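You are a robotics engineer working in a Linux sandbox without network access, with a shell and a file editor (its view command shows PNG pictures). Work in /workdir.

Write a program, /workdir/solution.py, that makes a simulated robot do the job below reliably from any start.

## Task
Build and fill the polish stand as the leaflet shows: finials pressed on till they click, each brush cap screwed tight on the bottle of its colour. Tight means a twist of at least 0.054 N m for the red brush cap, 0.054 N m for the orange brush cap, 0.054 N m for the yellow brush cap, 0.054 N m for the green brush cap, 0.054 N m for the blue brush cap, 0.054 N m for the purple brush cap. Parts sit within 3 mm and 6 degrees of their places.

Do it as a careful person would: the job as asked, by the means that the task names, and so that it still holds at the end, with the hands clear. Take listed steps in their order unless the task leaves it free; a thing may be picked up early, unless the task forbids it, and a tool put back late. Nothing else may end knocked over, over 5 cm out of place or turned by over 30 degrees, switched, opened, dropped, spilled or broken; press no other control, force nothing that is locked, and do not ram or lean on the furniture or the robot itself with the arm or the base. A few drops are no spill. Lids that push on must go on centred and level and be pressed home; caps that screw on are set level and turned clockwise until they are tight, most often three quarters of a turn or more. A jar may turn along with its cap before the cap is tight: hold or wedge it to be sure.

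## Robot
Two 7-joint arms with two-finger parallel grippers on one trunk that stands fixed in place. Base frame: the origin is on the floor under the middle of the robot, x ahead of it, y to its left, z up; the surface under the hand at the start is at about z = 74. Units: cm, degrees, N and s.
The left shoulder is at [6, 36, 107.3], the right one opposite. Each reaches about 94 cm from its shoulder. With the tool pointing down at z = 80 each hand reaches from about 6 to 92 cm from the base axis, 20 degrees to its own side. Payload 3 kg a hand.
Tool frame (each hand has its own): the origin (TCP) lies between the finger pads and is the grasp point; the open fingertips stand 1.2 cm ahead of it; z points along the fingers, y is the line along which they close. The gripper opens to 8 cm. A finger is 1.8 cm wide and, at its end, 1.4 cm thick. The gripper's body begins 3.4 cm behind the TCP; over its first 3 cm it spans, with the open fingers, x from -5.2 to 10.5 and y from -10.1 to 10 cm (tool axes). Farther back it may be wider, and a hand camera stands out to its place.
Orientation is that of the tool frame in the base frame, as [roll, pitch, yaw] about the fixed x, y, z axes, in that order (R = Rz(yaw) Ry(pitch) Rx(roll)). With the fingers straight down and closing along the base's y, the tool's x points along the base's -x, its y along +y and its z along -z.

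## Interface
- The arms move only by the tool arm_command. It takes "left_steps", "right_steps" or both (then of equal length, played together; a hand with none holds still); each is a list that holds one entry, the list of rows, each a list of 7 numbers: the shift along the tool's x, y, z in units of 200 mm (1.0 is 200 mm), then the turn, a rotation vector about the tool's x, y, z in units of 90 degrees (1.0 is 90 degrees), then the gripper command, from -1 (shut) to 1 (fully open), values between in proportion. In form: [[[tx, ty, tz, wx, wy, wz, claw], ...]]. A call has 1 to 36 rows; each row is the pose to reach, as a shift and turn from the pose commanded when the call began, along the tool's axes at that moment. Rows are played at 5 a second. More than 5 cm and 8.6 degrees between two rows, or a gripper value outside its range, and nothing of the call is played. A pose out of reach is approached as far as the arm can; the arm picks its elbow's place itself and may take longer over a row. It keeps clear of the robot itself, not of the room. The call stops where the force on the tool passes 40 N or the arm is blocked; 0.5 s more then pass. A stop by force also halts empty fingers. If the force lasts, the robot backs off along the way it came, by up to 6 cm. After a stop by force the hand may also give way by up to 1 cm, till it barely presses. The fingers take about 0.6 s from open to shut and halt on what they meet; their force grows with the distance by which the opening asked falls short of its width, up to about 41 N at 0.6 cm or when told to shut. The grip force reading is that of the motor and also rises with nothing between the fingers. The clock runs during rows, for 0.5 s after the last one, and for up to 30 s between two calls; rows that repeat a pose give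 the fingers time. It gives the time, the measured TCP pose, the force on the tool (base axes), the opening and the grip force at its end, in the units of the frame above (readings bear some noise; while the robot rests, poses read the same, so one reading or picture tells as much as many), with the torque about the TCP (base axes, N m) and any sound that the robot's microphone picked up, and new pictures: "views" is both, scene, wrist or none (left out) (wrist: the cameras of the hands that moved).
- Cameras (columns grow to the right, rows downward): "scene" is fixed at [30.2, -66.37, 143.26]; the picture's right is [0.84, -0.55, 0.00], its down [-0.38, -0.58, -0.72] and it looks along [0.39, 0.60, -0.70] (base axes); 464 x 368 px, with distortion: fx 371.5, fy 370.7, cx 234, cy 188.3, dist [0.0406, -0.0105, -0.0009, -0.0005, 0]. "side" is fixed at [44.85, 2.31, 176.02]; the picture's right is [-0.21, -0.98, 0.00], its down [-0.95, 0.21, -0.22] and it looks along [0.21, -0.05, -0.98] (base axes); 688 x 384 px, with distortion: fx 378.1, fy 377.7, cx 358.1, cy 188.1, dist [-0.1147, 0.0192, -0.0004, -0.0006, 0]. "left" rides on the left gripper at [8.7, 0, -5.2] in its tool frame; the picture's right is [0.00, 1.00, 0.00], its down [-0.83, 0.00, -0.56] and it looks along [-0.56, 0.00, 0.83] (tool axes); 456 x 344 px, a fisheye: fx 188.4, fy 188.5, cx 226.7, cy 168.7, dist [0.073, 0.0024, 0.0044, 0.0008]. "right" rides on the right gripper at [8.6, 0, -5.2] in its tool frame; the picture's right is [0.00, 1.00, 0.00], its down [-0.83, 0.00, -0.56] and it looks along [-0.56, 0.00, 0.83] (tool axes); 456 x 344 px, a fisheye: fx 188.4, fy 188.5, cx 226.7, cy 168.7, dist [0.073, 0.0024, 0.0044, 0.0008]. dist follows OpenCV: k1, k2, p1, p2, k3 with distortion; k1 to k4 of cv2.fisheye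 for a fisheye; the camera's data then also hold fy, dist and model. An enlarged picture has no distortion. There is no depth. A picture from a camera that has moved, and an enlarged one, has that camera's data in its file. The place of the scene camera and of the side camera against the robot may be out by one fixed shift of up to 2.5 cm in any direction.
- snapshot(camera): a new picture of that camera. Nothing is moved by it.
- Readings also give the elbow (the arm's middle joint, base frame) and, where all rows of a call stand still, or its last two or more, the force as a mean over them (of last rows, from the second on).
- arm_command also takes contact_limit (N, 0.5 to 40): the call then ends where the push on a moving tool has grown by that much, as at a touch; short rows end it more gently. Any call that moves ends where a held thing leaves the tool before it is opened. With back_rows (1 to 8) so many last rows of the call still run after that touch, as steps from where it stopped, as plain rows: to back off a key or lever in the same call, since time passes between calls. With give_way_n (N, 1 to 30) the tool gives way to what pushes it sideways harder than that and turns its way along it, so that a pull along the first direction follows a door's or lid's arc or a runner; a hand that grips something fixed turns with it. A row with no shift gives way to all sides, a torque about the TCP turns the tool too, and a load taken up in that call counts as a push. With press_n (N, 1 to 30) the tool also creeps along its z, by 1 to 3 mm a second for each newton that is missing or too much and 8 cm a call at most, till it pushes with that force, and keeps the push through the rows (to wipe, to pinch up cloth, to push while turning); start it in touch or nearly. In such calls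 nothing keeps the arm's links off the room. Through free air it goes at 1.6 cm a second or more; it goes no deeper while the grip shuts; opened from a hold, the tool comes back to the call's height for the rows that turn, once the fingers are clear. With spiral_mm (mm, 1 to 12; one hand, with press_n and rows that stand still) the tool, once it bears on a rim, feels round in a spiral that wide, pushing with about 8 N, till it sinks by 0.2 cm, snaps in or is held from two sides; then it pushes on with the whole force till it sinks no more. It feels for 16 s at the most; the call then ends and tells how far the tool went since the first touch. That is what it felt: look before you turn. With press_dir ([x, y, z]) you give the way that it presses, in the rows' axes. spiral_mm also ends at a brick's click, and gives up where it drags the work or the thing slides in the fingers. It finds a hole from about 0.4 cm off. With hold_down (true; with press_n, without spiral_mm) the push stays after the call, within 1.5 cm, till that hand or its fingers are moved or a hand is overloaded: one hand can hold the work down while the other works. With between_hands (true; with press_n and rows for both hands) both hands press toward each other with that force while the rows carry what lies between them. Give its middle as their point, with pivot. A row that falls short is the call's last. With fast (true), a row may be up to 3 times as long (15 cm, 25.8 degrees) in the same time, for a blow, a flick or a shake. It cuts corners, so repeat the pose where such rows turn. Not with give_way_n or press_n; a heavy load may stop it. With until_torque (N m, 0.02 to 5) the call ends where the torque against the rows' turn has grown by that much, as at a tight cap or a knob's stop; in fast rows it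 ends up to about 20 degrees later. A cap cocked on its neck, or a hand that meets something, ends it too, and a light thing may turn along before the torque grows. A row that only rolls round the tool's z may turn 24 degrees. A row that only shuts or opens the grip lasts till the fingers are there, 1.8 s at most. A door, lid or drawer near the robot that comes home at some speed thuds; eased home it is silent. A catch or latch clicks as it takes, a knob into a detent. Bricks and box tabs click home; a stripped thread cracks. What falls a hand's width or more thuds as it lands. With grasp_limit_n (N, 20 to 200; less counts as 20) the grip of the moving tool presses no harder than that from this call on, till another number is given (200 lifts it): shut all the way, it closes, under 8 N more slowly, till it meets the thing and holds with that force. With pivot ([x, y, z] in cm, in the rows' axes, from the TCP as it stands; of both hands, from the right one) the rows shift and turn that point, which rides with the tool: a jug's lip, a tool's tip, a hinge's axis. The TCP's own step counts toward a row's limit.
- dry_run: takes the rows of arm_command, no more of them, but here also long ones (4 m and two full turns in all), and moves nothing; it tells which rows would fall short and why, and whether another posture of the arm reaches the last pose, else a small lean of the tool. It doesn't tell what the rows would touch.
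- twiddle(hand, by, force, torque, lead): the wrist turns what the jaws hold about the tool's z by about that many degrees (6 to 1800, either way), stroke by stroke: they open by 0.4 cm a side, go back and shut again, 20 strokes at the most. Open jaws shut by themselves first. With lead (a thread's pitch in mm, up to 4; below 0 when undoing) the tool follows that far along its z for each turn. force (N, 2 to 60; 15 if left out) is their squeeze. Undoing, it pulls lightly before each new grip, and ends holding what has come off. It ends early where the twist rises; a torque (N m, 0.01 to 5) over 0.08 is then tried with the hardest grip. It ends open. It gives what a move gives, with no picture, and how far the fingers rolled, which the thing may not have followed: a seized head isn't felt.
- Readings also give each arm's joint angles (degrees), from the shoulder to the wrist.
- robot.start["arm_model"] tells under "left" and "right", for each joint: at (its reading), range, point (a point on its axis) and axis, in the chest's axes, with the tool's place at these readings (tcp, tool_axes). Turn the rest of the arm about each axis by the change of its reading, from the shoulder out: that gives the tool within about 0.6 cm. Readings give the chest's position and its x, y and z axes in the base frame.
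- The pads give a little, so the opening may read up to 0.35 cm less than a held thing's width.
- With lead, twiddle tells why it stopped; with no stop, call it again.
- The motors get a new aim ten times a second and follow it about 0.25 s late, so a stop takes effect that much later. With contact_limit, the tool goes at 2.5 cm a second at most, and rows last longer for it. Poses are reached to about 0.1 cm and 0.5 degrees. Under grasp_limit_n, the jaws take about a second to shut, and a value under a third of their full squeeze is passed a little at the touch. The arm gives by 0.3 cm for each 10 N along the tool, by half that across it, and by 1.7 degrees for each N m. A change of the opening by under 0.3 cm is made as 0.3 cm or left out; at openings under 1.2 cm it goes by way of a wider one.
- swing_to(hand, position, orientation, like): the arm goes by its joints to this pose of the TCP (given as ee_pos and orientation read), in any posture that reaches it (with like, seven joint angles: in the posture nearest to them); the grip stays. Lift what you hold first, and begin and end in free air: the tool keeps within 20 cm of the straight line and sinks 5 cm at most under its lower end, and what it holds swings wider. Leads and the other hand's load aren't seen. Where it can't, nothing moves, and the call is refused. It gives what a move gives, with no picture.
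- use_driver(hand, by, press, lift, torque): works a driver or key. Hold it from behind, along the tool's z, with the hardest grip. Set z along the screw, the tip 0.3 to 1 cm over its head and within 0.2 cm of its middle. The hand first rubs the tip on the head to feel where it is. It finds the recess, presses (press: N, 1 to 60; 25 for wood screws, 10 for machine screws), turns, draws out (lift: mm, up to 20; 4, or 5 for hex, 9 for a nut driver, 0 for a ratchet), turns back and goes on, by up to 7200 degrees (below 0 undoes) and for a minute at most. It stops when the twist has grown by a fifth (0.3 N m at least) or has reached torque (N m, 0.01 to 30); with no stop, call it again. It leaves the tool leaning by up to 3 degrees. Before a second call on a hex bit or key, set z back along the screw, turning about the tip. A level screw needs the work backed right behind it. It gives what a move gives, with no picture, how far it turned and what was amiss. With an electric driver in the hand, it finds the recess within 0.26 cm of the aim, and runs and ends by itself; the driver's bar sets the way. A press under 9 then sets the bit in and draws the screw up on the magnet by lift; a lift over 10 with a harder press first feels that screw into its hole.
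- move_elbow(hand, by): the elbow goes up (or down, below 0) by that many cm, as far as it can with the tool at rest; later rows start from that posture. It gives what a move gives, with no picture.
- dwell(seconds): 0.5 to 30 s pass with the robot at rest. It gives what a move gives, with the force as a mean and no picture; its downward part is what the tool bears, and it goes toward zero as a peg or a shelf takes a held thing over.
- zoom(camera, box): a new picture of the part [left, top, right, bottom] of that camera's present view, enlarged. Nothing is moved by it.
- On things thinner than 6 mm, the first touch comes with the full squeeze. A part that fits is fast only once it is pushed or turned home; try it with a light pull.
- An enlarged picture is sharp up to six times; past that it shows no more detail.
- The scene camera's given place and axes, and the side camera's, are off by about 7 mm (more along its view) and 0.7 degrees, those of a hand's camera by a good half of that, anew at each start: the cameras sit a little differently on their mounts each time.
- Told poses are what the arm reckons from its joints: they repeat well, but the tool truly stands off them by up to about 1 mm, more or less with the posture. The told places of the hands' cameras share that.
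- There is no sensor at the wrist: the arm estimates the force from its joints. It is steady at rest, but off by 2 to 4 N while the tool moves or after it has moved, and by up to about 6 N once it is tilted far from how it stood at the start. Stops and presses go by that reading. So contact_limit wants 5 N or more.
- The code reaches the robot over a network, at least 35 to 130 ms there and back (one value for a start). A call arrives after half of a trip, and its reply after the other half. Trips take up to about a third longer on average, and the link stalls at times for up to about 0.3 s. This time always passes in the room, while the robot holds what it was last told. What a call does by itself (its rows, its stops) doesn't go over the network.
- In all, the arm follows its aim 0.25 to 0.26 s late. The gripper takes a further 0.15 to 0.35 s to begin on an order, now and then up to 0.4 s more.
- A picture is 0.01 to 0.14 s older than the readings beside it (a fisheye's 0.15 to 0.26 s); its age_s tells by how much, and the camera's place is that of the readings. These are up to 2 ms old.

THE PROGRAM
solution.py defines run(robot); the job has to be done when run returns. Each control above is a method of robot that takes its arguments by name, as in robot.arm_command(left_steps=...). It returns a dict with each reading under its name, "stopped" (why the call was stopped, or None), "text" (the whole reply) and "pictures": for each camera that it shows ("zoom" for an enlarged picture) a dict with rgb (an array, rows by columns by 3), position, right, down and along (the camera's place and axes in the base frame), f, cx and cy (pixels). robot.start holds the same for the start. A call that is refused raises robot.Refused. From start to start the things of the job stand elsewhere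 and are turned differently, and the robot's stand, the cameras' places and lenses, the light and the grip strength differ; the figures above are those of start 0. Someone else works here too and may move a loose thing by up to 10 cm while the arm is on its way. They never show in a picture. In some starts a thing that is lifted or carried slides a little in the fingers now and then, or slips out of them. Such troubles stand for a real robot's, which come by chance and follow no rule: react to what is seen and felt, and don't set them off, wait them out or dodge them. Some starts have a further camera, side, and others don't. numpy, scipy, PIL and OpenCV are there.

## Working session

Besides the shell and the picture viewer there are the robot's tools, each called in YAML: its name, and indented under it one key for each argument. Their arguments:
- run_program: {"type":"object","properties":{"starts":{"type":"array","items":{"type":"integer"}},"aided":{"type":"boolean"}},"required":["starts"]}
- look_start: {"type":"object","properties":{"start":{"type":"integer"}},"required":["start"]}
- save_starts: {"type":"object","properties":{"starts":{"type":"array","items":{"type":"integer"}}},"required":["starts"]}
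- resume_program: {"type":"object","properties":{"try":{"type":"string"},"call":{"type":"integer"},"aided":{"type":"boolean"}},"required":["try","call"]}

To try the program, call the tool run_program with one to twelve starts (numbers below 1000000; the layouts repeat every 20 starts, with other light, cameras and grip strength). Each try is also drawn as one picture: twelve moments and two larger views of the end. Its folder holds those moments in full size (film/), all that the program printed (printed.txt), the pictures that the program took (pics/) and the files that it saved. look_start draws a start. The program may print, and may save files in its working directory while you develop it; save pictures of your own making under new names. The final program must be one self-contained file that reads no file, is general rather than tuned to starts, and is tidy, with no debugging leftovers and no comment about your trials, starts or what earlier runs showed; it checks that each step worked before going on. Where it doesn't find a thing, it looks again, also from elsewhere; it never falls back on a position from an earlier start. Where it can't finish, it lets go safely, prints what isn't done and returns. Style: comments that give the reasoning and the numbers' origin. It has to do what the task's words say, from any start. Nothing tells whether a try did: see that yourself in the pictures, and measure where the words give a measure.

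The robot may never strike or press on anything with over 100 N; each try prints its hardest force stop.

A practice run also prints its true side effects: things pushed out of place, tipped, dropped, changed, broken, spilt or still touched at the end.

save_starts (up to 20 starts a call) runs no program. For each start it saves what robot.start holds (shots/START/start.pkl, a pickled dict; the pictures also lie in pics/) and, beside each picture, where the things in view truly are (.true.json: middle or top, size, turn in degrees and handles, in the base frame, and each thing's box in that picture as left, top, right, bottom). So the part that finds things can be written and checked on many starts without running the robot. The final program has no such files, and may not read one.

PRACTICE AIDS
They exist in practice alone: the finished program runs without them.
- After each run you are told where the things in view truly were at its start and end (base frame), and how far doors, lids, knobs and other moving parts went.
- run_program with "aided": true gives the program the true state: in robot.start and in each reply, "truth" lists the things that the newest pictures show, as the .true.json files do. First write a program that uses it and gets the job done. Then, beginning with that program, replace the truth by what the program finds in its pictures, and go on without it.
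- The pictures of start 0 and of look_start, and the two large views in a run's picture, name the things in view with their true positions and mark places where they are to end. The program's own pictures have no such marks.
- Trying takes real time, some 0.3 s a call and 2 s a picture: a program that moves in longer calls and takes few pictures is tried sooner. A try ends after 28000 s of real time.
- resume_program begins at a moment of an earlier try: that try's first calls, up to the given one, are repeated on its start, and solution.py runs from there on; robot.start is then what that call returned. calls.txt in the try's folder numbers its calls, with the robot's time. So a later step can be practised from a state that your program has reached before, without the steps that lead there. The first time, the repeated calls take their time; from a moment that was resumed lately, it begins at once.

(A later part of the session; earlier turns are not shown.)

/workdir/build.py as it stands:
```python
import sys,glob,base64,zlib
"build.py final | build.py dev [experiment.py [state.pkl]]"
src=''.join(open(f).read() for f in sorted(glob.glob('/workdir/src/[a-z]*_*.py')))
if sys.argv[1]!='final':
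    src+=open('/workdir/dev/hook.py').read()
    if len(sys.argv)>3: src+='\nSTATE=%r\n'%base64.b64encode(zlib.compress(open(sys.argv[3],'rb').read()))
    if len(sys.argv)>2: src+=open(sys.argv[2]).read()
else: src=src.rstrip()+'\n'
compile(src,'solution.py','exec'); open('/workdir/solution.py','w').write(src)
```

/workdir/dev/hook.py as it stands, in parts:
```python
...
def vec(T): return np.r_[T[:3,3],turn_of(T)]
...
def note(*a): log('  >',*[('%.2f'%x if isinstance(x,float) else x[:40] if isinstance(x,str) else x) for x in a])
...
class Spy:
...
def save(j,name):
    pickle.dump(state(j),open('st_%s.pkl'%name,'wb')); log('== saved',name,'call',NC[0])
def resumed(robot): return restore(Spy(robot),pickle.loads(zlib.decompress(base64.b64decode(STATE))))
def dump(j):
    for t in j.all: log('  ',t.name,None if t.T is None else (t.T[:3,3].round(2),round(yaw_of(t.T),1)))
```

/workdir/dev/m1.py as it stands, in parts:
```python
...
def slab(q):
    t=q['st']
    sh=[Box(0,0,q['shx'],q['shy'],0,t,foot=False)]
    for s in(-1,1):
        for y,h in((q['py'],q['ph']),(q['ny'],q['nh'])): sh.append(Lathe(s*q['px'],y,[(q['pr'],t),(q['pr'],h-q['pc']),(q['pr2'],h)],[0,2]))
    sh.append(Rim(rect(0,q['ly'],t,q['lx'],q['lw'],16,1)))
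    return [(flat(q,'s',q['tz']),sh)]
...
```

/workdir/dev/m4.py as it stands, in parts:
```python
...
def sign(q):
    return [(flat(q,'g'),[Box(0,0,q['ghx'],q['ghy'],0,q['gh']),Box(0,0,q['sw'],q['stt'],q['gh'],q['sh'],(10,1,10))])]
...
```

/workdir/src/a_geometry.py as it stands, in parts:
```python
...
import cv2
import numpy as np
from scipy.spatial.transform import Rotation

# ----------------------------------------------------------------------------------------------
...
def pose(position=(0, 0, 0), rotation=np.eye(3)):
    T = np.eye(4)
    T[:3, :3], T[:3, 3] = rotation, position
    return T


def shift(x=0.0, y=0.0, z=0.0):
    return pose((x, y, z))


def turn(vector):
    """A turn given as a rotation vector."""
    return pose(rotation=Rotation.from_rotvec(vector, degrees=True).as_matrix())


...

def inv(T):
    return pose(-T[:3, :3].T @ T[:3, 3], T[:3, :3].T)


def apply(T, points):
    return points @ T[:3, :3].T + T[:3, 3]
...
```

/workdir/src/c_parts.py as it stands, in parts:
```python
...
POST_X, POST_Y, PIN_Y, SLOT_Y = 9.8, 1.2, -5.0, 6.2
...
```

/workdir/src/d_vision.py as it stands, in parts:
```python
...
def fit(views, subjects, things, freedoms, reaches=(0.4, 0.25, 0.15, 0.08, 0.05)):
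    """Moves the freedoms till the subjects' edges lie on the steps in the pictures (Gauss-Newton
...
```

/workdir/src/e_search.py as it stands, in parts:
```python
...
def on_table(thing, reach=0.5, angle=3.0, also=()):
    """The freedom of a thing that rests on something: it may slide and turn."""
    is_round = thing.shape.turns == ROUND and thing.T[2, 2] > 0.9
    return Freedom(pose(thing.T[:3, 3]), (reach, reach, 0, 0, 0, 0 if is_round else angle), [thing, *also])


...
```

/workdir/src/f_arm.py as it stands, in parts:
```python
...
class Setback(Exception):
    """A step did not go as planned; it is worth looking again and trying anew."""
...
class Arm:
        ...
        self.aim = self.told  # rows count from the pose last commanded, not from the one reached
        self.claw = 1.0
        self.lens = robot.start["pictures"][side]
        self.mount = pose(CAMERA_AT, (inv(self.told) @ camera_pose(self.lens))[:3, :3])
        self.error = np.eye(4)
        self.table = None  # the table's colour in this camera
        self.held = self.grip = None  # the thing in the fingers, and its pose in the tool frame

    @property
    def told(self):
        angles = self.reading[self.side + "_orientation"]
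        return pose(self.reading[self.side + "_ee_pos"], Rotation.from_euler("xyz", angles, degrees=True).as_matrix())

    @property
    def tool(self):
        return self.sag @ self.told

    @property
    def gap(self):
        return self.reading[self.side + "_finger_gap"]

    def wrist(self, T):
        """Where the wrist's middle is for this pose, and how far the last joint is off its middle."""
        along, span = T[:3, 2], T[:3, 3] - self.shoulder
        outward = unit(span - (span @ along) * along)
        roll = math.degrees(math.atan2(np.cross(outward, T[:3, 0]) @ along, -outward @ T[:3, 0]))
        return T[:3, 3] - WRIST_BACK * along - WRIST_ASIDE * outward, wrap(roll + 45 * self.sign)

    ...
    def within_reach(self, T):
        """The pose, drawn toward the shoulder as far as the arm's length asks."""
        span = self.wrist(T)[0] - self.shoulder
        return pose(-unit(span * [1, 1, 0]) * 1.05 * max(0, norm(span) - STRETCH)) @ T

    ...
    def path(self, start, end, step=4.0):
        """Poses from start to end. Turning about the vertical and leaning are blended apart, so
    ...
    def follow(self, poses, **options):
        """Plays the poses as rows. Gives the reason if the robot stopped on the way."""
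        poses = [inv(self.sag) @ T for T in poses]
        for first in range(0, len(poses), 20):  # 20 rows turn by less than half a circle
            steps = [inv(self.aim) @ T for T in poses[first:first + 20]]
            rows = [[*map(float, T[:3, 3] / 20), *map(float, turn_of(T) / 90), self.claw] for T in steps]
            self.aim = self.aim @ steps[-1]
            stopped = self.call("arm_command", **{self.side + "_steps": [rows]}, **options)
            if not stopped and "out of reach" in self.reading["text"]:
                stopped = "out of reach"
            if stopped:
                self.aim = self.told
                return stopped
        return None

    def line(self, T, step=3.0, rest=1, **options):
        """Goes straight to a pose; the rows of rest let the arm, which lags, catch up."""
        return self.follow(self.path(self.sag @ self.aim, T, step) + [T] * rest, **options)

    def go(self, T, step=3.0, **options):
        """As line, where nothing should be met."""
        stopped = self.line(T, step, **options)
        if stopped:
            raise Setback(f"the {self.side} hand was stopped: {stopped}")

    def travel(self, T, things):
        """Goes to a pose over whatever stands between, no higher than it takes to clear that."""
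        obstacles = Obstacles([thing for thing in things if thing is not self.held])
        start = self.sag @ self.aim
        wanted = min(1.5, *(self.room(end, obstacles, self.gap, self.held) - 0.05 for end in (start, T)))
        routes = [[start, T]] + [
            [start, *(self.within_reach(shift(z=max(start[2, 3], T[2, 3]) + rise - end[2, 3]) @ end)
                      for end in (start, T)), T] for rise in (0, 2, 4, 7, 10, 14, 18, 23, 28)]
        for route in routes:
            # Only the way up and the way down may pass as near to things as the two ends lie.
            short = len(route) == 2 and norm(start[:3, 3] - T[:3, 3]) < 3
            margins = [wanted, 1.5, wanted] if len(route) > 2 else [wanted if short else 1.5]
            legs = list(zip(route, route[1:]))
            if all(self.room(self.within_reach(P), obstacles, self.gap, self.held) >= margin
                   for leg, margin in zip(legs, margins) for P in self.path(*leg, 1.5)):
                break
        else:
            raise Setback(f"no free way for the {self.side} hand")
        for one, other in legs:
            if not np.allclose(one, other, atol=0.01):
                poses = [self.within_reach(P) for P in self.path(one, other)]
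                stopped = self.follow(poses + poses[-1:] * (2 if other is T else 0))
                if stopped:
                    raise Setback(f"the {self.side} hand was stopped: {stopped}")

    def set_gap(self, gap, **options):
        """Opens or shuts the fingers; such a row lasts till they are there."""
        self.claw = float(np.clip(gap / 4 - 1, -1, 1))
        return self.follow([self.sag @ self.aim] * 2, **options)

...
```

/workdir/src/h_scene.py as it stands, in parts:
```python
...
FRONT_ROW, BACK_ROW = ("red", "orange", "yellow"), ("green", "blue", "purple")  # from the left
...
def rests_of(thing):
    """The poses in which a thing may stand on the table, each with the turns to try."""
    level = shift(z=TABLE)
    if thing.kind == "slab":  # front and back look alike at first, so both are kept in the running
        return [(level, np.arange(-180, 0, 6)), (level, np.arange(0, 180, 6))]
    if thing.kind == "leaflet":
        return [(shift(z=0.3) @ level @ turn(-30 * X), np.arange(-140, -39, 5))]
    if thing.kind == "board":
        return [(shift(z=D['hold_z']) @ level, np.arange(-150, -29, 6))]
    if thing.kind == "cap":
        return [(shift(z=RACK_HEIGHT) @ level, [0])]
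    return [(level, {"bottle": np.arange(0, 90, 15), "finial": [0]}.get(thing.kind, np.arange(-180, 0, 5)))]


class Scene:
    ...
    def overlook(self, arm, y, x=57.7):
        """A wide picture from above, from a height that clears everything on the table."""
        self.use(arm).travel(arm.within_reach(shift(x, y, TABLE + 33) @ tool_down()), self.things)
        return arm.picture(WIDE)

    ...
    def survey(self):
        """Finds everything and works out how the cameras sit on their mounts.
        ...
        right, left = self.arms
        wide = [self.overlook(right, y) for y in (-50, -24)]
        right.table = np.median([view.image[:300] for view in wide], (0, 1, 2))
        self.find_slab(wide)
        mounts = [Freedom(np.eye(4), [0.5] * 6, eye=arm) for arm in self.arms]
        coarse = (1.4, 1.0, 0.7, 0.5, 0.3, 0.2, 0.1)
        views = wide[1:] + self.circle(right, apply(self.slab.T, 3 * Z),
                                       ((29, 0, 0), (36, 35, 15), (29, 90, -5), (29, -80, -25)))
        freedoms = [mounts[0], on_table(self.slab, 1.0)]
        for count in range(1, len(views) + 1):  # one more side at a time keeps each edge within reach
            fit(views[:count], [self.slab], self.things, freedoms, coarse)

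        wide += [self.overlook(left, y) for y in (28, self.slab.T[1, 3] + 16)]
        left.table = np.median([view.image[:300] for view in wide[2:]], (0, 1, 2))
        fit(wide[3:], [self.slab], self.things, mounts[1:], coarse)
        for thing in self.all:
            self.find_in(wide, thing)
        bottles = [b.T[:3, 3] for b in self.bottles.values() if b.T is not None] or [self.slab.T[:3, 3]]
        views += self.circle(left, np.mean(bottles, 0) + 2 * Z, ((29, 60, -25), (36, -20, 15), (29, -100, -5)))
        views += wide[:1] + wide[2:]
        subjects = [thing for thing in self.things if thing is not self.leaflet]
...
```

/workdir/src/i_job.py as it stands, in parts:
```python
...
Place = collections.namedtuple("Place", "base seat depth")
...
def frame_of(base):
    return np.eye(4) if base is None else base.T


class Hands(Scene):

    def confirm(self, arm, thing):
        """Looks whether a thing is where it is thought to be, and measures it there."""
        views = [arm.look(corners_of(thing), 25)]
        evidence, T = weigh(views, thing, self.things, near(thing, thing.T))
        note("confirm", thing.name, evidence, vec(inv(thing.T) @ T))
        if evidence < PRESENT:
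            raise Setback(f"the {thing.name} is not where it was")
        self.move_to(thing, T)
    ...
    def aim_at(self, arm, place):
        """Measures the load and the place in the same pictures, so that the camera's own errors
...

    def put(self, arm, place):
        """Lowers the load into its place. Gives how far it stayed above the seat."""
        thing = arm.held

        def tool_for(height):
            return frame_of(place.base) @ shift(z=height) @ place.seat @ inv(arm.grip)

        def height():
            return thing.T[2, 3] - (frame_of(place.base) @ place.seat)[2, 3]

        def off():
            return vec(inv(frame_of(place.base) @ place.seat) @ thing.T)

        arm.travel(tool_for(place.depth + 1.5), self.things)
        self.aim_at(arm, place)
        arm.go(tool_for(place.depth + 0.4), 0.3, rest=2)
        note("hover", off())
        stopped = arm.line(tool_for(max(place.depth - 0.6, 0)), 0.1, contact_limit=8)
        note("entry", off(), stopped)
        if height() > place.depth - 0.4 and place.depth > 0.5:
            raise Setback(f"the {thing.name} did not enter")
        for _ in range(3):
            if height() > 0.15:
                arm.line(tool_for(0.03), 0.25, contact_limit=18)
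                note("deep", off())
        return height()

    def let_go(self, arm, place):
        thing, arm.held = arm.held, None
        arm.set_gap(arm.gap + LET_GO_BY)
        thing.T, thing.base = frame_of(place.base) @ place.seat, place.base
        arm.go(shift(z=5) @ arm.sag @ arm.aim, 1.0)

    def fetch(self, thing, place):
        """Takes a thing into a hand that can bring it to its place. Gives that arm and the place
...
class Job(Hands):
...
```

View /workdir/v/a.png

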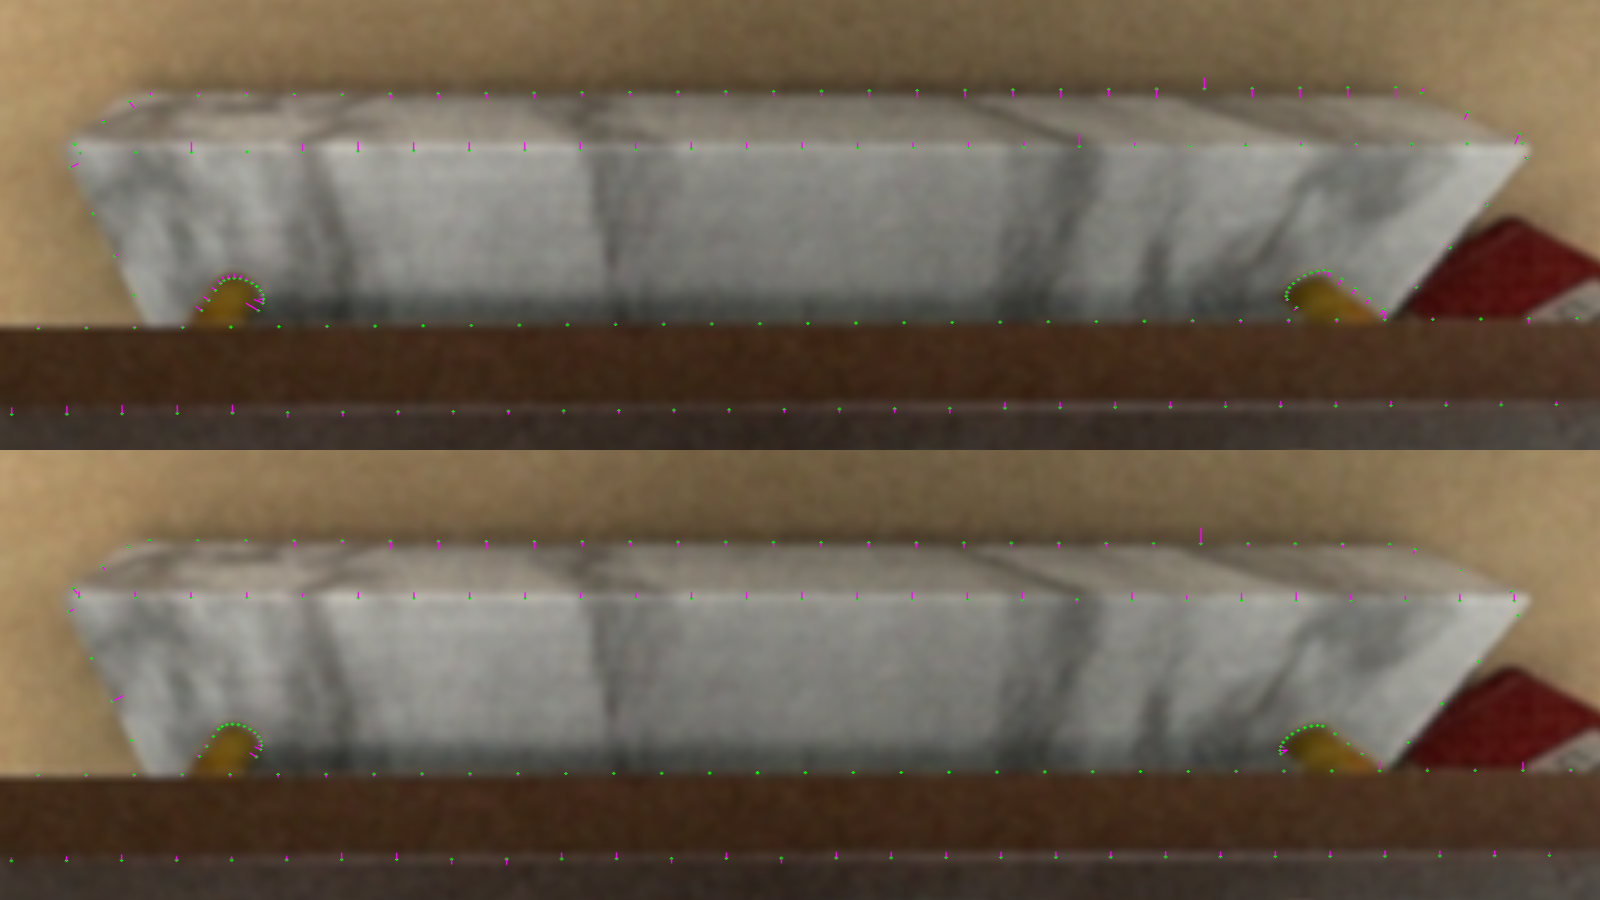

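```bash
cd /workdir && cat > dev/sub.py <<'E'
def sub(f,a,b,n=1):
    f='/workdir/'+f; s=open(f).read(); assert a in s,(f,a); open(f,'w').write(s.replace(a,b,n))
def between(f,a,b,new):
    f='/workdir/'+f; s=open(f).read(); i=s.index(a); k=s.index(b,i) if b else len(s); open(f,'w').write(s[:i]+new+s[k:])
E
python3 - <<'E'
exec(open('/workdir/dev/sub.py').read())
between('src/f_arm.py','''        for one, other in legs:
            if not np.allclose''','''    def set_gap''','''        legs = [leg for leg in legs if not np.allclose(*leg, atol=0.01)]
        for leg in legs:
            poses = [self.within_reach(P) for P in self.path(*leg)]
            stopped = self.follow(poses + poses[-1:] * (3 if leg is legs[-1] else 0))
            if stopped:
                raise Setback(f"the {self.side} hand was stopped: {stopped}")

''')
between('src/h_scene.py','''        freedoms = [mounts[0], on_table(self.slab, 1.0)]''','''        wide += [self.overlook(left''','''        trials = []
        for T in (self.slab.T, self.slab.T @ turn(180 * Z)):  # only its posts tell front from back
            self.slab.T, right.error, mounts[0].total = T, np.eye(4), np.zeros(6)
            freedoms = [mounts[0], on_table(self.slab, 1.0)]
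            for count in range(1, len(views) + 1):  # one more side at a time keeps each edge within reach
                support, _ = fit(views[:count], [self.slab], self.things, freedoms, coarse)[self.slab]
            trials.append((support, self.slab.T, right.error, mounts[0].total))
        note("slab", *[t[0] for t in trials])
        _, self.slab.T, right.error, mounts[0].total = max(trials, key=lambda trial: trial[0])

''')
sub('src/h_scene.py','''    if thing.kind == "slab":  # front and back look alike at first, so both are kept in the running
        return [(level, np.arange(-180, 0, 6)), (level, np.arange(0, 180, 6))]
''','')
E
cat > dev/x1.py <<'E'
def run(robot):
    j=Job(Spy(robot)); j.survey(); dump(j); save(j,'survey')
    steps=[(j.riser,Place(j.slab,shift(0,POST_Y,2.2),5.8)),(j.bars[0],Place(j.slab,shift(0,PIN_Y,2.2),1.7)),(j.bars[1],Place(j.slab,shift(0,POST_Y,5.6),2.4))]
    for k,(t,place) in enumerate(steps):
        arm,place=j.fetch(t,place); left=j.put(arm,place)
        if left>.3: return
        j.let_go(arm,place); j.confirm(arm,t); save(j,'s%d'%k)
    t=j.finials[0]; place=Place(j.slab,shift(-POST_X,POST_Y,7.0),1.0)
    arm,place=j.fetch(t,place); save(j,'fin')
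    def tool_for(h): return j.slab.T@shift(z=h)@place.seat@inv(arm.grip)
    arm.travel(tool_for(2.5),j.things); j.aim_at(arm,place)
    arm.go(tool_for(1.4),.3,rest=2)
    for h in np.arange(1.1,-1.0,-.15):
        s=arm.line(tool_for(h),.1,rest=2); note('h',float(h),vec(inv(j.slab.T@place.seat)@t.T))
        if s or arm.reading[arm.side+'_contact_force'][2]>33: break
    arm.go(tool_for(.2),.2); j.let_go(arm,place); j.confirm(arm,t)
E
python3 build.py dev dev/x1.py
```

```text
(no output)
```

run_program:
  starts: [2,41]

```text
start 2: the program crashed; ended at 151 s after 83 calls; force stops 0; side effects: none; picture: runs/014_start2/film.png
truly, at the start (base frame, cm): marble slab middle [67.9, -20.0, 78.0], turned -93.0 degrees; riser block middle [78.4, -48.5, 75.7], turned -90.0 degrees; well bar middle [47.4, -37.0, 74.7], turned -93.0 degrees; well bar middle [60.5, -47.7, 74.7], turned -60.0 degrees; colour sign middle [81.3, 2.8, 82.6], turned -89.0 degrees; red polish bottle middle [65.1, -3.7, 76.3], turned -123.0 degrees; orange polish bottle middle [50.3, -7.4, 76.3], turned -122.0 degrees; yellow polish bottle middle [67.2, 18.8, 76.3], turned -69.0 degrees; green polish bottle middle [66.0, 9.4, 76.3], turned -126.0 degrees; blue polish bottle middle [49.2, 4.4, 76.3], turned -94.0 degrees; purple polish bottle middle [55.7, -1.2, 76.3], turned -63.0 degrees; brass finial middle [79.1, -17.2, 74.9], turned -115.0 degrees; brass finial middle [79.3, -22.1, 74.9], turned -89.0 degrees; red brush cap middle [74.2, 13.4, 77.8], turned -88.0 degrees; orange brush cap middle [74.6, 0.8, 77.8], turned -88.0 degrees; yellow brush cap middle [73.8, 21.8, 77.8], turned -88.0 degrees
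truly, at the end (base frame, cm): marble slab middle [67.9, -20.0, 78.0], turned -93.0 degrees; riser block middle [69.1, -20.1, 77.9], turned -93.0 degrees; well bar middle [63.0, -19.8, 76.9], turned -93.0 degrees; well bar middle [69.1, -20.1, 80.3], turned -93.0 degrees; colour sign middle [81.3, 2.8, 82.6], turned -89.0 degrees; red polish bottle middle [65.1, -3.7, 76.3], turned -123.0 degrees; orange polish bottle middle [50.3, -7.4, 76.3], turned -122.0 degrees; yellow polish bottle middle [67.2, 18.8, 76.3], turned -69.0 degrees; green polish bottle middle [66.0, 9.4, 76.3], turned -126.0 degrees; blue polish bottle middle [49.2, 4.4, 76.3], turned -94.0 degrees; purple polish bottle middle [55.7, -1.2, 76.3], turned -63.0 degrees; brass finial middle [79.1, -17.2, 74.9], turned -115.0 degrees; brass finial middle [79.3, -22.1, 74.9], turned -89.0 degrees; red brush cap middle [74.2, 13.4, 77.8], turned -88.0 degrees; orange brush cap middle [74.6, 0.8, 77.8], turned -88.0 degrees; yellow brush cap middle [73.8, 21.8, 77.8], turned -88.0 degrees
Traceback (most recent call last):
  File "solution.py", line 1299, in run
    arm,place=j.fetch(t,place); save(j,'fin')
              ~~~~~~~^^^^^^^^^
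  File "solution.py", line 1188, in fetch
    self.pick(thing, move)
    ~~~~~~~~~^^^^^^^^^^^^^
  File "solution.py", line 1119, in pick
    arm.travel(shift(z=6) @ thing.T @ grasp.pose, self.things)
    ~~~~~~~~~~^^^^^^^^^^^^^^^^^^^^^^^^^^^^^^^^^^^^^^^^^^^^^^^^
  File "solution.py", line 824, in travel
    stopped = self.follow(poses + poses[-1:] * (3 if leg is legs[-1] else 0))
  File "solution.py", line 785, in follow
    stopped = self.call("arm_command", **{self.side + "_steps": [rows]}, **options)
  File "solution.py", line 773, in call
    self.reading = getattr(self.robot, control)(**arguments)
                   ~~~~~~~~~~~~~~~~~~~~~~~~~~~~^^^^^^^^^^^^^
  File "solution.py", line 1240, in g
    try: r=f(**k)
           ~^^^^^
Refused: 9.950028225233655 is not a number from -7.5 to 7.5

start 41: the program crashed; ended at 135 s after 75 calls; force stops 0; side effects: ps bar1 is still touched; picture: runs/014_start41/film.png
truly, at the start (base frame, cm): marble slab middle [62.9, -17.1, 78.0], turned -93.0 degrees; riser block middle [74.5, -42.4, 75.7], turned -83.0 degrees; well bar middle [47.7, -39.9, 74.7], turned -85.0 degrees; well bar middle [59.2, -44.2, 74.7], turned -77.0 degrees; colour sign middle [83.3, 3.1, 82.6], turned -108.0 degrees; red polish bottle middle [63.9, 10.6, 76.3], turned -105.0 degrees; orange polish bottle middle [51.1, -2.0, 76.3], turned -100.0 degrees; yellow polish bottle middle [54.6, 15.8, 76.3], turned -116.0 degrees; green polish bottle middle [47.6, 17.1, 76.3], turned -62.0 degrees; blue polish bottle middle [57.2, -1.1, 76.3], turned -111.0 degrees; purple polish bottle middle [62.8, 1.4, 76.3], turned -112.0 degrees; brass finial middle [79.8, -21.5, 74.9], turned -69.0 degrees; brass finial middle [82.2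, -13.7, 74.9], turned -92.0 degrees; red brush cap middle [73.3, 15.3, 77.8], turned -90.0 degrees; orange brush cap middle [73.4, 2.7, 77.8], turned -90.0 degrees; yellow brush cap middle [73.2, 23.7, 77.8], turned -90.0 degrees
truly, at the end (base frame, cm): marble slab middle [62.9, -17.1, 78.0], turned -93.0 degrees; riser block middle [64.1, -17.2, 77.9], turned -93.0 degrees; well bar middle [58.0, -16.8, 76.9], turned -93.0 degrees; well bar middle [59.1, -44.2, 87.5], turned -77.0 degrees; colour sign middle [83.3, 3.1, 82.6], turned -108.0 degrees; red polish bottle middle [63.9, 10.6, 76.3], turned -105.0 degrees; orange polish bottle middle [51.1, -2.0, 76.3], turned -100.0 degrees; yellow polish bottle middle [54.6, 15.8, 76.3], turned -116.0 degrees; green polish bottle middle [47.6, 17.1, 76.3], turned -62.0 degrees; blue polish bottle middle [57.2, -1.1, 76.3], turned -111.0 degrees; purple polish bottle middle [62.8, 1.4, 76.3], turned -112.0 degrees; brass finial middle [79.8, -21.5, 74.9], turned -69.0 degrees; brass finial middle [82.2, -13.7, 74.9], turned -92.0 degrees; red brush cap middle [73.3, 15.3, 77.8], turned -90.0 degrees; orange brush cap middle [73.4, 2.7, 77.8], turned -90.0 degrees; yellow brush cap middle [73.2, 23.7, 77.8], turned -90.0 degrees
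Traceback (most recent call last):
  File "solution.py", line 1295, in run
    arm,place=j.fetch(t,place); left=j.put(arm,place)
                                     ~~~~~^^^^^^^^^^^
  File "solution.py", line 1158, in put
    arm.travel(tool_for(place.depth + 1.5), self.things)
    ~~~~~~~~~~^^^^^^^^^^^^^^^^^^^^^^^^^^^^^^^^^^^^^^^^^^
  File "solution.py", line 824, in travel
    stopped = self.follow(poses + poses[-1:] * (3 if leg is legs[-1] else 0))
  File "solution.py", line 785, in follow
    stopped = self.call("arm_command", **{self.side + "_steps": [rows]}, **options)
  File "solution.py", line 773, in call
    self.reading = getattr(self.robot, control)(**arguments)
                   ~~~~~~~~~~~~~~~~~~~~~~~~~~~~^^^^^^^^^^^^^
  File "solution.py", line 1240, in g
    try: r=f(**k)
           ~^^^^^
Refused: row 1 steps farther than a row can; nothing moved
```

```bash
cd /workdir && python3 - <<'E'
exec(open('/workdir/dev/sub.py').read())
sub('src/a_geometry.py','''def inv(T):
    return pose(-T[:3, :3].T @ T[:3, 3], T[:3, :3].T)


''','')
sub('src/a_geometry.py','''import numpy as np
''','''import numpy as np
from numpy.linalg import inv
''')
sub('src/f_arm.py','''            steps = [inv(self.aim) @ T for T in poses[first:first + 20]]
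''','''            steps = [inv(self.aim) @ T for T in poses[first:first + 20]]
''')
E
python3 build.py dev dev/x1.py
```

```text
(no output)
```

run_program:
  starts: [2,41]

```text
start 2: the program crashed; ended at 126 s after 66 calls; force stops 0; side effects: none; picture: runs/015_start2/film.png
truly, at the start (base frame, cm): marble slab middle [67.9, -20.0, 78.0], turned -93.0 degrees; riser block middle [78.4, -48.5, 75.7], turned -90.0 degrees; well bar middle [47.4, -37.0, 74.7], turned -93.0 degrees; well bar middle [60.5, -47.7, 74.7], turned -60.0 degrees; colour sign middle [81.3, 2.8, 82.6], turned -89.0 degrees; red polish bottle middle [65.1, -3.7, 76.3], turned -123.0 degrees; orange polish bottle middle [50.3, -7.4, 76.3], turned -122.0 degrees; yellow polish bottle middle [67.2, 18.8, 76.3], turned -69.0 degrees; green polish bottle middle [66.0, 9.4, 76.3], turned -126.0 degrees; blue polish bottle middle [49.2, 4.4, 76.3], turned -94.0 degrees; purple polish bottle middle [55.7, -1.2, 76.3], turned -63.0 degrees; brass finial middle [79.1, -17.2, 74.9], turned -115.0 degrees; brass finial middle [79.3, -22.1, 74.9], turned -89.0 degrees; red brush cap middle [74.2, 13.4, 77.8], turned -88.0 degrees; orange brush cap middle [74.6, 0.8, 77.8], turned -88.0 degrees; yellow brush cap middle [73.8, 21.8, 77.8], turned -88.0 degrees
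truly, at the end (base frame, cm): marble slab middle [67.9, -20.0, 78.0], turned -93.0 degrees; riser block middle [69.1, -20.1, 77.9], turned -92.0 degrees; well bar middle [63.0, -19.8, 76.9], turned -93.0 degrees; well bar middle [55.8, -51.2, 74.7], turned -66.0 degrees; colour sign middle [81.3, 2.8, 82.6], turned -89.0 degrees; red polish bottle middle [65.1, -3.7, 76.3], turned -123.0 degrees; orange polish bottle middle [50.3, -7.4, 76.3], turned -122.0 degrees; yellow polish bottle middle [67.2, 18.8, 76.3], turned -69.0 degrees; green polish bottle middle [66.0, 9.4, 76.3], turned -126.0 degrees; blue polish bottle middle [49.2, 4.4, 76.3], turned -94.0 degrees; purple polish bottle middle [55.7, -1.2, 76.3], turned -63.0 degrees; brass finial middle [79.1, -17.2, 74.9], turned -115.0 degrees; brass finial middle [79.3, -22.1, 74.9], turned -89.0 degrees; red brush cap middle [74.2, 13.4, 77.8], turned -88.0 degrees; orange brush cap middle [74.6, 0.8, 77.8], turned -88.0 degrees; yellow brush cap middle [73.8, 21.8, 77.8], turned -88.0 degrees
Traceback (most recent call last):
  File "solution.py", line 1292, in run
    arm,place=j.fetch(t,place); left=j.put(arm,place)
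              ~~~~~~~^^^^^^^^^
  File "solution.py", line 1185, in fetch
    self.pick(thing, move)
    ~~~~~~~~~^^^^^^^^^^^^^
  File "solution.py", line 1117, in pick
    self.confirm(arm, thing)
    ~~~~~~~~~~~~^^^^^^^^^^^^
  File "solution.py", line 1109, in confirm
    raise Setback(f"the {thing.name} is not where it was")
<run_path>.Setback: the well bar is not where it was

start 41: the program ran to its end; ended at 195 s after 116 calls; force stops 0; side effects: none; picture: runs/015_start41/film.png
truly, at the start (base frame, cm): marble slab middle [62.9, -17.1, 78.0], turned -93.0 degrees; riser block middle [74.5, -42.4, 75.7], turned -83.0 degrees; well bar middle [47.7, -39.9, 74.7], turned -85.0 degrees; well bar middle [59.2, -44.2, 74.7], turned -77.0 degrees; colour sign middle [83.3, 3.1, 82.6], turned -108.0 degrees; red polish bottle middle [63.9, 10.6, 76.3], turned -105.0 degrees; orange polish bottle middle [51.1, -2.0, 76.3], turned -100.0 degrees; yellow polish bottle middle [54.6, 15.8, 76.3], turned -116.0 degrees; green polish bottle middle [47.6, 17.1, 76.3], turned -62.0 degrees; blue polish bottle middle [57.2, -1.1, 76.3], turned -111.0 degrees; purple polish bottle middle [62.8, 1.4, 76.3], turned -112.0 degrees; brass finial middle [79.8, -21.5, 74.9], turned -69.0 degrees; brass finial middle [82.2, -13.7, 74.9], turned -92.0 degrees; red brush cap middle [73.3, 15.3, 77.8], turned -90.0 degrees; orange brush cap middle [73.4, 2.7, 77.8], turned -90.0 degrees; yellow brush cap middle [73.2, 23.7, 77.8], turned -90.0 degrees
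truly, at the end (base frame, cm): marble slab middle [62.9, -17.1, 78.0], turned -93.0 degrees; riser block middle [64.1, -17.2, 77.9], turned -93.0 degrees; well bar middle [57.9, -16.8, 76.9], turned -93.0 degrees; well bar middle [64.1, -17.2, 80.3], turned -93.0 degrees; colour sign middle [83.3, 3.1, 82.6], turned -108.0 degrees; red polish bottle middle [63.9, 10.6, 76.3], turned -105.0 degrees; orange polish bottle middle [51.1, -2.0, 76.3], turned -100.0 degrees; yellow polish bottle middle [54.6, 15.8, 76.3], turned -116.0 degrees; green polish bottle middle [47.6, 17.1, 76.3], turned -62.0 degrees; blue polish bottle middle [57.2, -1.1, 76.3], turned -111.0 degrees; purple polish bottle middle [62.8, 1.4, 76.3], turned -112.0 degrees; brass finial middle [64.7, -7.4, 82.0], turned -42.0 degrees; brass finial middle [82.2, -13.7, 74.9], turned -92.0 degrees; red brush cap middle [73.3, 15.3, 77.8], turned -90.0 degrees; orange brush cap middle [73.4, 2.7, 77.8], turned -90.0 degrees; yellow brush cap middle [73.2, 23.7, 77.8], turned -90.0 degrees
```

```bash
cd /workdir && grep "> slab" runs/015_*/log.txt; sed -n '/saved s2/,$p' runs/015_start41/log.txt | cut -c1-200; grep -h "hover\|entry\|deep\|measure" runs/015_start41/log.txt | head -24 | cut -c1-200; ls runs/015_start41/o*
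```

```text
runs/015_start2/log.txt:  > slab 0.94 0.38
runs/015_start41/log.txt:  > slab 0.93 0.47
== saved s2 call 84
  > plan finial right [   0.      0.      1.7    68.88 -166.3    -0.  ] 1.41
85 153 r  2  [63.97, -20.2, 86.14] [-180.0, -0.3, 177.1] F [-1.8, -0.1, 0.9] g 2.8 0.1 
86 156 r  10  [79.87, -21.46, 81.71] [179.8, 0.0, -134.8] F [-2.4, -1.1, 1.3] g 2.8 0.0 
  > confirm finial 0.99 [-0.09 -0.04  0.   -0.   -0.   -0.  ]
   measure [27] sag [-0.01  0.05 -0.05] finial 0.96/31 [-0.  0. -0.]
88 158 r  3 {'contact_limit': 10} [79.79, -21.56, 79.22] [179.7, 0.0, -134.8] F [-0.5, 0.3, 1.5] g 2.8 0.0 
89 160 r  11 {'contact_limit': 10} [79.78, -21.61, 75.76] [179.7, 0.0, -134.8] F [-1.9, 0.3, 1.8] g 2.8 0.1 
90 162 r  2  [79.78, -21.61, 75.74] [179.7, 0.0, -134.8] F [-2.0, 0.3, 1.9] g 1.48 41.0 
   measure [28] sag [-0.03  0.11 -0.04] finial 1.00/20 [-0.    0.01  0.  ]
  > grip [-0.07 -0.01  0.07  0.19  0.04  0.2 ]
92 164 r  6  [79.79, -21.53, 79.71] [179.8, 0.0, -134.8] F [-0.1, -0.7, 0.9] g 1.48 41.0 
== saved fin call 92
93 165 r  2  [79.76, -21.55, 85.25] [179.7, 0.0, -134.8] F [-1.8, -0.7, 0.6] g 1.48 41.0 
94 167 r  9  [64.67, -7.51, 85.35] [179.3, 0.1, -108.1] F [-0.7, -1.4, 1.1] g 1.48 41.0 
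   measure [30, 29] sag [ 0.02  0.12 -0.01] finial 0.95/40 [-0.04  0.    0.02  0.    0.26 -0.  ] well bar 0.97/91 [0.02 0.08 0.07] riser 0.00/0 [0.02 0.07 0.06] slab 0.95/111 [0.02 0.07 0.06] well bar
97 169 r  6  [64.69, -7.52, 84.3] [179.5, 0.5, -108.1] F [-2.2, -1.6, 1.2] g 1.48 40.4 
98 171 r  6  [64.69, -7.52, 84.0] [179.5, 0.5, -108.1] F [-2.0, -0.5, 0.4] g 1.48 40.9 
  > h 1.10 [-0.02  0.03  1.19  0.28 -0.02 -0.11]
99 172 r  4  [64.68, -7.52, 83.87] [179.5, 0.5, -108.1] F [-2.1, -0.7, 0.3] g 1.48 41.3 
  > h 0.95 [-0.03  0.04  1.06  0.28 -0.02 -0.11]
100 173 r  4  [64.73, -7.52, 83.72] [179.5, 0.5, -108.1] F [-1.9, -0.7, 0.5] g 1.48 41.2 
  > h 0.80 [ 0.02  0.01  0.91  0.28 -0.02 -0.11]
101 175 r  4  [64.71, -7.5, 83.48] [179.5, 0.5, -108.1] F [-2.0, -0.1, 0.6] g 1.48 41.0 
  > h 0.65 [ 0.01  0.04  0.67  0.28 -0.02 -0.11]
102 176 r  4  [64.7, -7.51, 83.37] [179.5, 0.5, -108.1] F [-2.2, 0.0, 0.5] g 1.48 40.8 
  > h 0.50 [-0.    0.03  0.56  0.28 -0.02 -0.11]
103 177 r  4  [64.71, -7.51, 83.23] [179.5, 0.5, -108.1] F [-1.9, 0.2, 0.6] g 1.48 41.0 
  > h 0.35 [ 0.01  0.03  0.42  0.28 -0.02 -0.11]
104 179 r  4  [64.7, -7.49, 83.13] [179.5, 0.5, -108.1] F [-1.8, 0.4, 0.7] g 1.48 41.7 
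  > h 0.20 [ 0.01  0.05  0.32  0.28 -0.02 -0.11]
105 180 r  4  [64.71, -7.5, 82.9] [179.5, 0.5, -108.1] F [-1.4, -0.9, 0.9] g 1.48 41.4 
  > h 0.05 [ 0.01  0.04  0.09  0.28 -0.02 -0.11]
106 182 r  4  [64.72, -7.49, 82.89] [179.6, 0.6, -108.1] F [-1.1, -0.7, 3.3] g 1.48 41.8 
  > h -0.10 [ 0.03  0.04  0.08  0.28 -0.16 -0.11]
107 183 r  4  [64.71, -7.49, 82.88] [179.7, 0.7, -108.0] F [-1.1, -0.3, 6.7] g 1.48 41.7 
  > h -0.25 [ 0.02  0.05  0.07  0.28 -0.3  -0.01]
108 184 r  4  [64.75, -7.48, 82.87] [179.6, 0.6, -108.1] F [-2.8, -1.8, 9.1] g 1.48 40.6 
  > h -0.40 [ 0.06  0.04  0.06  0.28 -0.16 -0.11]
109 186 r  4  [64.75, -7.49, 82.87] [179.7, 0.7, -108.0] F [-2.3, -1.1, 10.7] g 1.48 41.3 
  > h -0.55 [ 0.06  0.03  0.06  0.28 -0.3  -0.01]
110 187 r  4  [64.78, -7.5, 82.87] [179.7, 0.7, -108.0] F [-4.0, -2.0, 14.5] g 1.48 41.3 
  > h -0.70 [ 0.08  0.01  0.06  0.28 -0.3  -0.01]
111 188 r  4  [64.78, -7.51, 82.86] [179.7, 0.8, -108.0] F [-4.9, -2.4, 16.3] g 1.48 40.5 
  > h -0.85 [ 0.08  0.    0.05  0.35 -0.37 -0.01]
112 190 r  4  [64.72, -7.51, 82.77] [179.7, 0.7, -108.1] F [-9.2, -5.2, 20.0] g 1.48 41.1 heard: snap
  > h -1.00 [ 0.02  0.02 -0.04  0.28 -0.3  -0.11]
113 192 r  7  [64.72, -7.5, 82.77] [179.6, 0.6, -108.1] F [0.8, 0.0, -4.2] g 1.48 40.9 
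114 193 r  2  [64.72, -7.51, 82.77] [179.7, 0.6, -108.1] F [-1.7, -0.1, 1.4] g 2.16 0.0 
115 195 r  6  [64.7, -7.55, 88.09] [179.7, 0.6, -108.1] F [-2.3, -0.9, 1.3] g 2.16 0.1 
  > confirm finial 0.84 [ 0.    0.01 -0.   -0.    0.   -0.  ]
   measure [31] sag [ 0.    0.05 -0.01] finial 0.89/31 [-0.   -0.    0.01]
   measure [12] sag [-0.03  0.05 -0.05] riser 0.97/73 [ 0.01 -0.    0.  ]
   measure [13] sag [-0.01  0.02  0.04] riser 0.96/53 [-0.01 -0.05 -0.04]
   measure [15, 14] sag [ 0.01  0.07 -0.03] riser 0.97/83 [-0.01 -0.02 -0.   -0.02  0.19  0.09] slab 0.96/129 [-0.01  0.02  0.06]
  > hover [ 0.03  0.02  6.24  0.06 -0.03 -0.03]
  > entry [ 0.01  0.    5.23  0.06 -0.03  0.07] None
  > deep [-0.   -0.07  0.07  0.06 -0.03  0.07]
   measure [16] sag [-0.01  0.03 -0.02] riser 0.97/64 [ 0.01  0.   -0.01]
   measure [17] sag [ 0.01  0.04 -0.  ] well bar 0.98/137 [ 0.   -0.01 -0.01]
   measure [18] sag [ 0.03 -0.02  0.  ] well bar 0.98/109 [-0.05 -0.02 -0.09]
   measure [20, 19] sag [ 0.    0.01 -0.08] well bar 0.96/218 [-0.03  0.   -0.    0.02 -0.2  -0.03] riser 0.97/52 [-0.06 -0.01  0.04] slab 0.82/118 [-0.05 -0.02 -0.01]
  > hover [-0.01 -0.07  2.15 -0.11  0.15  0.22]
  > entry [ 0.01 -0.02  1.17 -0.11  0.15  0.22] None
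  > deep [-0.   -0.05  0.04 -0.11  0.05  0.22]
   measure [21] sag [-0.01  0.01 -0.05] well bar 0.93/131 [-0.    0.01 -0.01]
   measure [22] sag [ 0.03 -0.   -0.03] well bar 0.97/137 [ 0.   -0.02 -0.01]
   measure [23] sag [ 0.    0.03 -0.07] well bar 0.93/109 [-0.02 -0.04  0.04]
   measure [25, 24] sag [-0.02  0.02 -0.01] well bar 0.98/216 [-0.    0.01  0.    0.07 -0.41  0.12] well bar 0.89/283 [ 0.02 -0.01  0.04] riser 0.97/112 [ 0.02 -0.01  0.03] slab 0.91/191 [ 0.05 -0.06 
  > hover [0.02 0.   2.84 0.35 0.14 0.21]
  > entry [ 0.04 -0.01  1.9   0.35  0.14  0.21] None
  > deep [0.01 0.   0.09 0.35 0.14 0.21]
   measure [26] sag [-0.    0.   -0.01] well bar 0.99/127 [ 0.   -0.01  0.  ]
   measure [27] sag [-0.01  0.05 -0.05] finial 0.96/31 [-0.  0. -0.]
   measure [28] sag [-0.03  0.11 -0.04] finial 1.00/20 [-0.    0.01  0.  ]
   measure [30, 29] sag [ 0.02  0.12 -0.01] finial 0.95/40 [-0.04  0.    0.02  0.    0.26 -0.  ] well bar 0.97/91 [0.02 0.08 0.07] riser 0.00/0 [0.02 0.07 0.06] slab 0.95/111 [0.02 0.07 0.06] well bar
runs/015_start41/o012.jpg
runs/015_start41/o013.jpg
runs/015_start41/o014.jpg
runs/015_start41/o015.jpg
runs/015_start41/o016.jpg
runs/015_start41/o017.jpg
runs/015_start41/o018.jpg
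runs/015_start41/o019.jpg
runs/015_start41/o020.jpg
runs/015_start41/o021.jpg
runs/015_start41/o022.jpg
runs/015_start41/o023.jpg
runs/015_start41/o024.jpg
runs/015_start41/o025.jpg
runs/015_start41/o026.jpg
runs/015_start41/o027.jpg
runs/015_start41/o028.jpg
runs/015_start41/o029.jpg
runs/015_start41/o030.jpg
runs/015_start41/o031.jpg
```

```bash
cd /workdir && python3 - <<'E'
exec(open('/workdir/dev/sub.py').read())
between('src/i_job.py','''    def put(self, arm, place):''','''    def let_go''','''    def put(self, arm, place):
        """Lowers the load into its place."""
        thing = arm.held
        arm.travel(tool_at(arm, place, place.depth + 1.5), self.things)
        self.aim_at(arm, place)
        arm.go(tool_at(arm, place, place.depth + 0.4), 0.3, rest=2)
        note("hover", vec(inv(seat_of(place)) @ thing.T))
        stopped = arm.line(tool_at(arm, place, max(place.depth - 0.6, 0)), 0.1, contact_limit=8)
        note("entry", vec(inv(seat_of(place)) @ thing.T), stopped)
        for _ in range(3):
            if 0.15 < height_over(place, thing) < place.depth - 0.4:
                arm.line(tool_at(arm, place, 0), 0.25, contact_limit=18)
                note("deep", vec(inv(seat_of(place)) @ thing.T))
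        if height_over(place, thing) > 0.3:
            raise Setback(f"the {thing.name} did not go in")

    def press_home(self, arm, place):
        """Pushes the held finial down till it clicks, which takes about 20 N. The arm gives way
        by 0.5 cm for each 10 N, so each step adds about 5 N."""
        for depth in np.arange(0.5, 2.6, 0.25):
            arm.line(tool_at(arm, place, -depth), 0.12)
            clicked = "snap" in arm.reading["text"]
            if clicked or arm.force[2] > 30:
                break
        arm.line(tool_at(arm, place, 0), 0.25)
        if not clicked:
            raise Setback("the finial did not click")

''')
sub('src/i_job.py','''class Hands(Scene):
''','''def seat_of(place):
    return frame_of(place.base) @ place.seat


def height_over(place, thing):
    return thing.T[2, 3] - seat_of(place)[2, 3]


def tool_at(arm, place, height):
    """The tool pose that holds the arm's load this high over its seat."""
    return shift(z=height) @ seat_of(place) @ inv(arm.grip)


class Hands(Scene):
''')
sub('src/f_arm.py','''    def wrist(self, T):''','''    @property
    def force(self):
        return np.array(self.reading[self.side + "_contact_force"])

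    def wrist(self, T):''')
E
cat > dev/x3.py <<'E'
def run(robot):
    j=resumed(robot)
    for t,x in zip(j.finials,(-POST_X,POST_X)):
        arm,place=j.fetch(t,Place(j.slab,shift(x,POST_Y,7.0),1.0)); j.put(arm,place); j.press_home(arm,place); j.let_go(arm,place); j.confirm(arm,t)
    save(j,'fin')
    for bar,row in ((j.bars[1],BACK_ROW),(j.bars[0],FRONT_ROW)):
        for c,x in zip(row,(-6,0,6)):
            t=j.bottles[c]; x*=np.sign(bar.T[:3,0]@j.slab.T[:3,0])
            arm,place=j.fetch(t,Place(bar,shift(x,0,0),1.4)); j.put(arm,place); j.let_go(arm,place); j.confirm(arm,t)
    save(j,'bot')
E
python3 build.py dev dev/x3.py runs/015_start41/st_s2.pkl
```

```text
(no output)
```

resume_program:
  try: "015_start41"
  call: 84

```text
start 41: the program ran to its end; ended at 392 s after 162 calls; force stops 0; side effects: none; picture: runs/016_start41/film.png
truly, at the start (base frame, cm): marble slab middle [62.9, -17.1, 78.0], turned -93.0 degrees; riser block middle [74.5, -42.4, 75.7], turned -83.0 degrees; well bar middle [47.7, -39.9, 74.7], turned -85.0 degrees; well bar middle [59.2, -44.2, 74.7], turned -77.0 degrees; colour sign middle [83.3, 3.1, 82.6], turned -108.0 degrees; red polish bottle middle [63.9, 10.6, 76.3], turned -105.0 degrees; orange polish bottle middle [51.1, -2.0, 76.3], turned -100.0 degrees; yellow polish bottle middle [54.6, 15.8, 76.3], turned -116.0 degrees; green polish bottle middle [47.6, 17.1, 76.3], turned -62.0 degrees; blue polish bottle middle [57.2, -1.1, 76.3], turned -111.0 degrees; purple polish bottle middle [62.8, 1.4, 76.3], turned -112.0 degrees; brass finial middle [79.8, -21.5, 74.9], turned -69.0 degrees; brass finial middle [82.2, -13.7, 74.9], turned -92.0 degrees; red brush cap middle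 [73.3, 15.3, 77.8], turned -90.0 degrees; orange brush cap middle [73.4, 2.7, 77.8], turned -90.0 degrees; yellow brush cap middle [73.2, 23.7, 77.8], turned -90.0 degrees
truly, at the end (base frame, cm): marble slab middle [62.9, -17.1, 78.0], turned -93.0 degrees; riser block middle [64.1, -17.2, 77.9], turned -93.0 degrees; well bar middle [57.9, -16.8, 76.9], turned -93.0 degrees; well bar middle [64.1, -17.2, 80.3], turned -93.0 degrees; colour sign middle [83.3, 3.1, 82.6], turned -108.0 degrees; red polish bottle middle [58.3, -10.8, 78.6], turned -93.0 degrees; orange polish bottle middle [57.9, -16.8, 78.5], turned 176.0 degrees; yellow polish bottle middle [57.6, -22.8, 78.6], turned 177.0 degrees; green polish bottle middle [64.4, -11.2, 81.9], turned -93.0 degrees; blue polish bottle middle [64.1, -17.2, 81.9], turned -93.0 degrees; purple polish bottle middle [63.8, -23.2, 81.9], turned -93.0 degrees; brass finial middle [64.7, -7.4, 82.0], turned -42.0 degrees; brass finial middle [63.6, -27.0, 82.0], turned -35.0 degrees; red brush cap middle [73.3, 15.3, 77.8], turned -90.0 degrees; orange brush cap middle [73.4, 2.7, 77.8], turned -90.0 degrees; yellow brush cap middle [73.2, 23.7, 77.8], turned -90.0 degrees
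```

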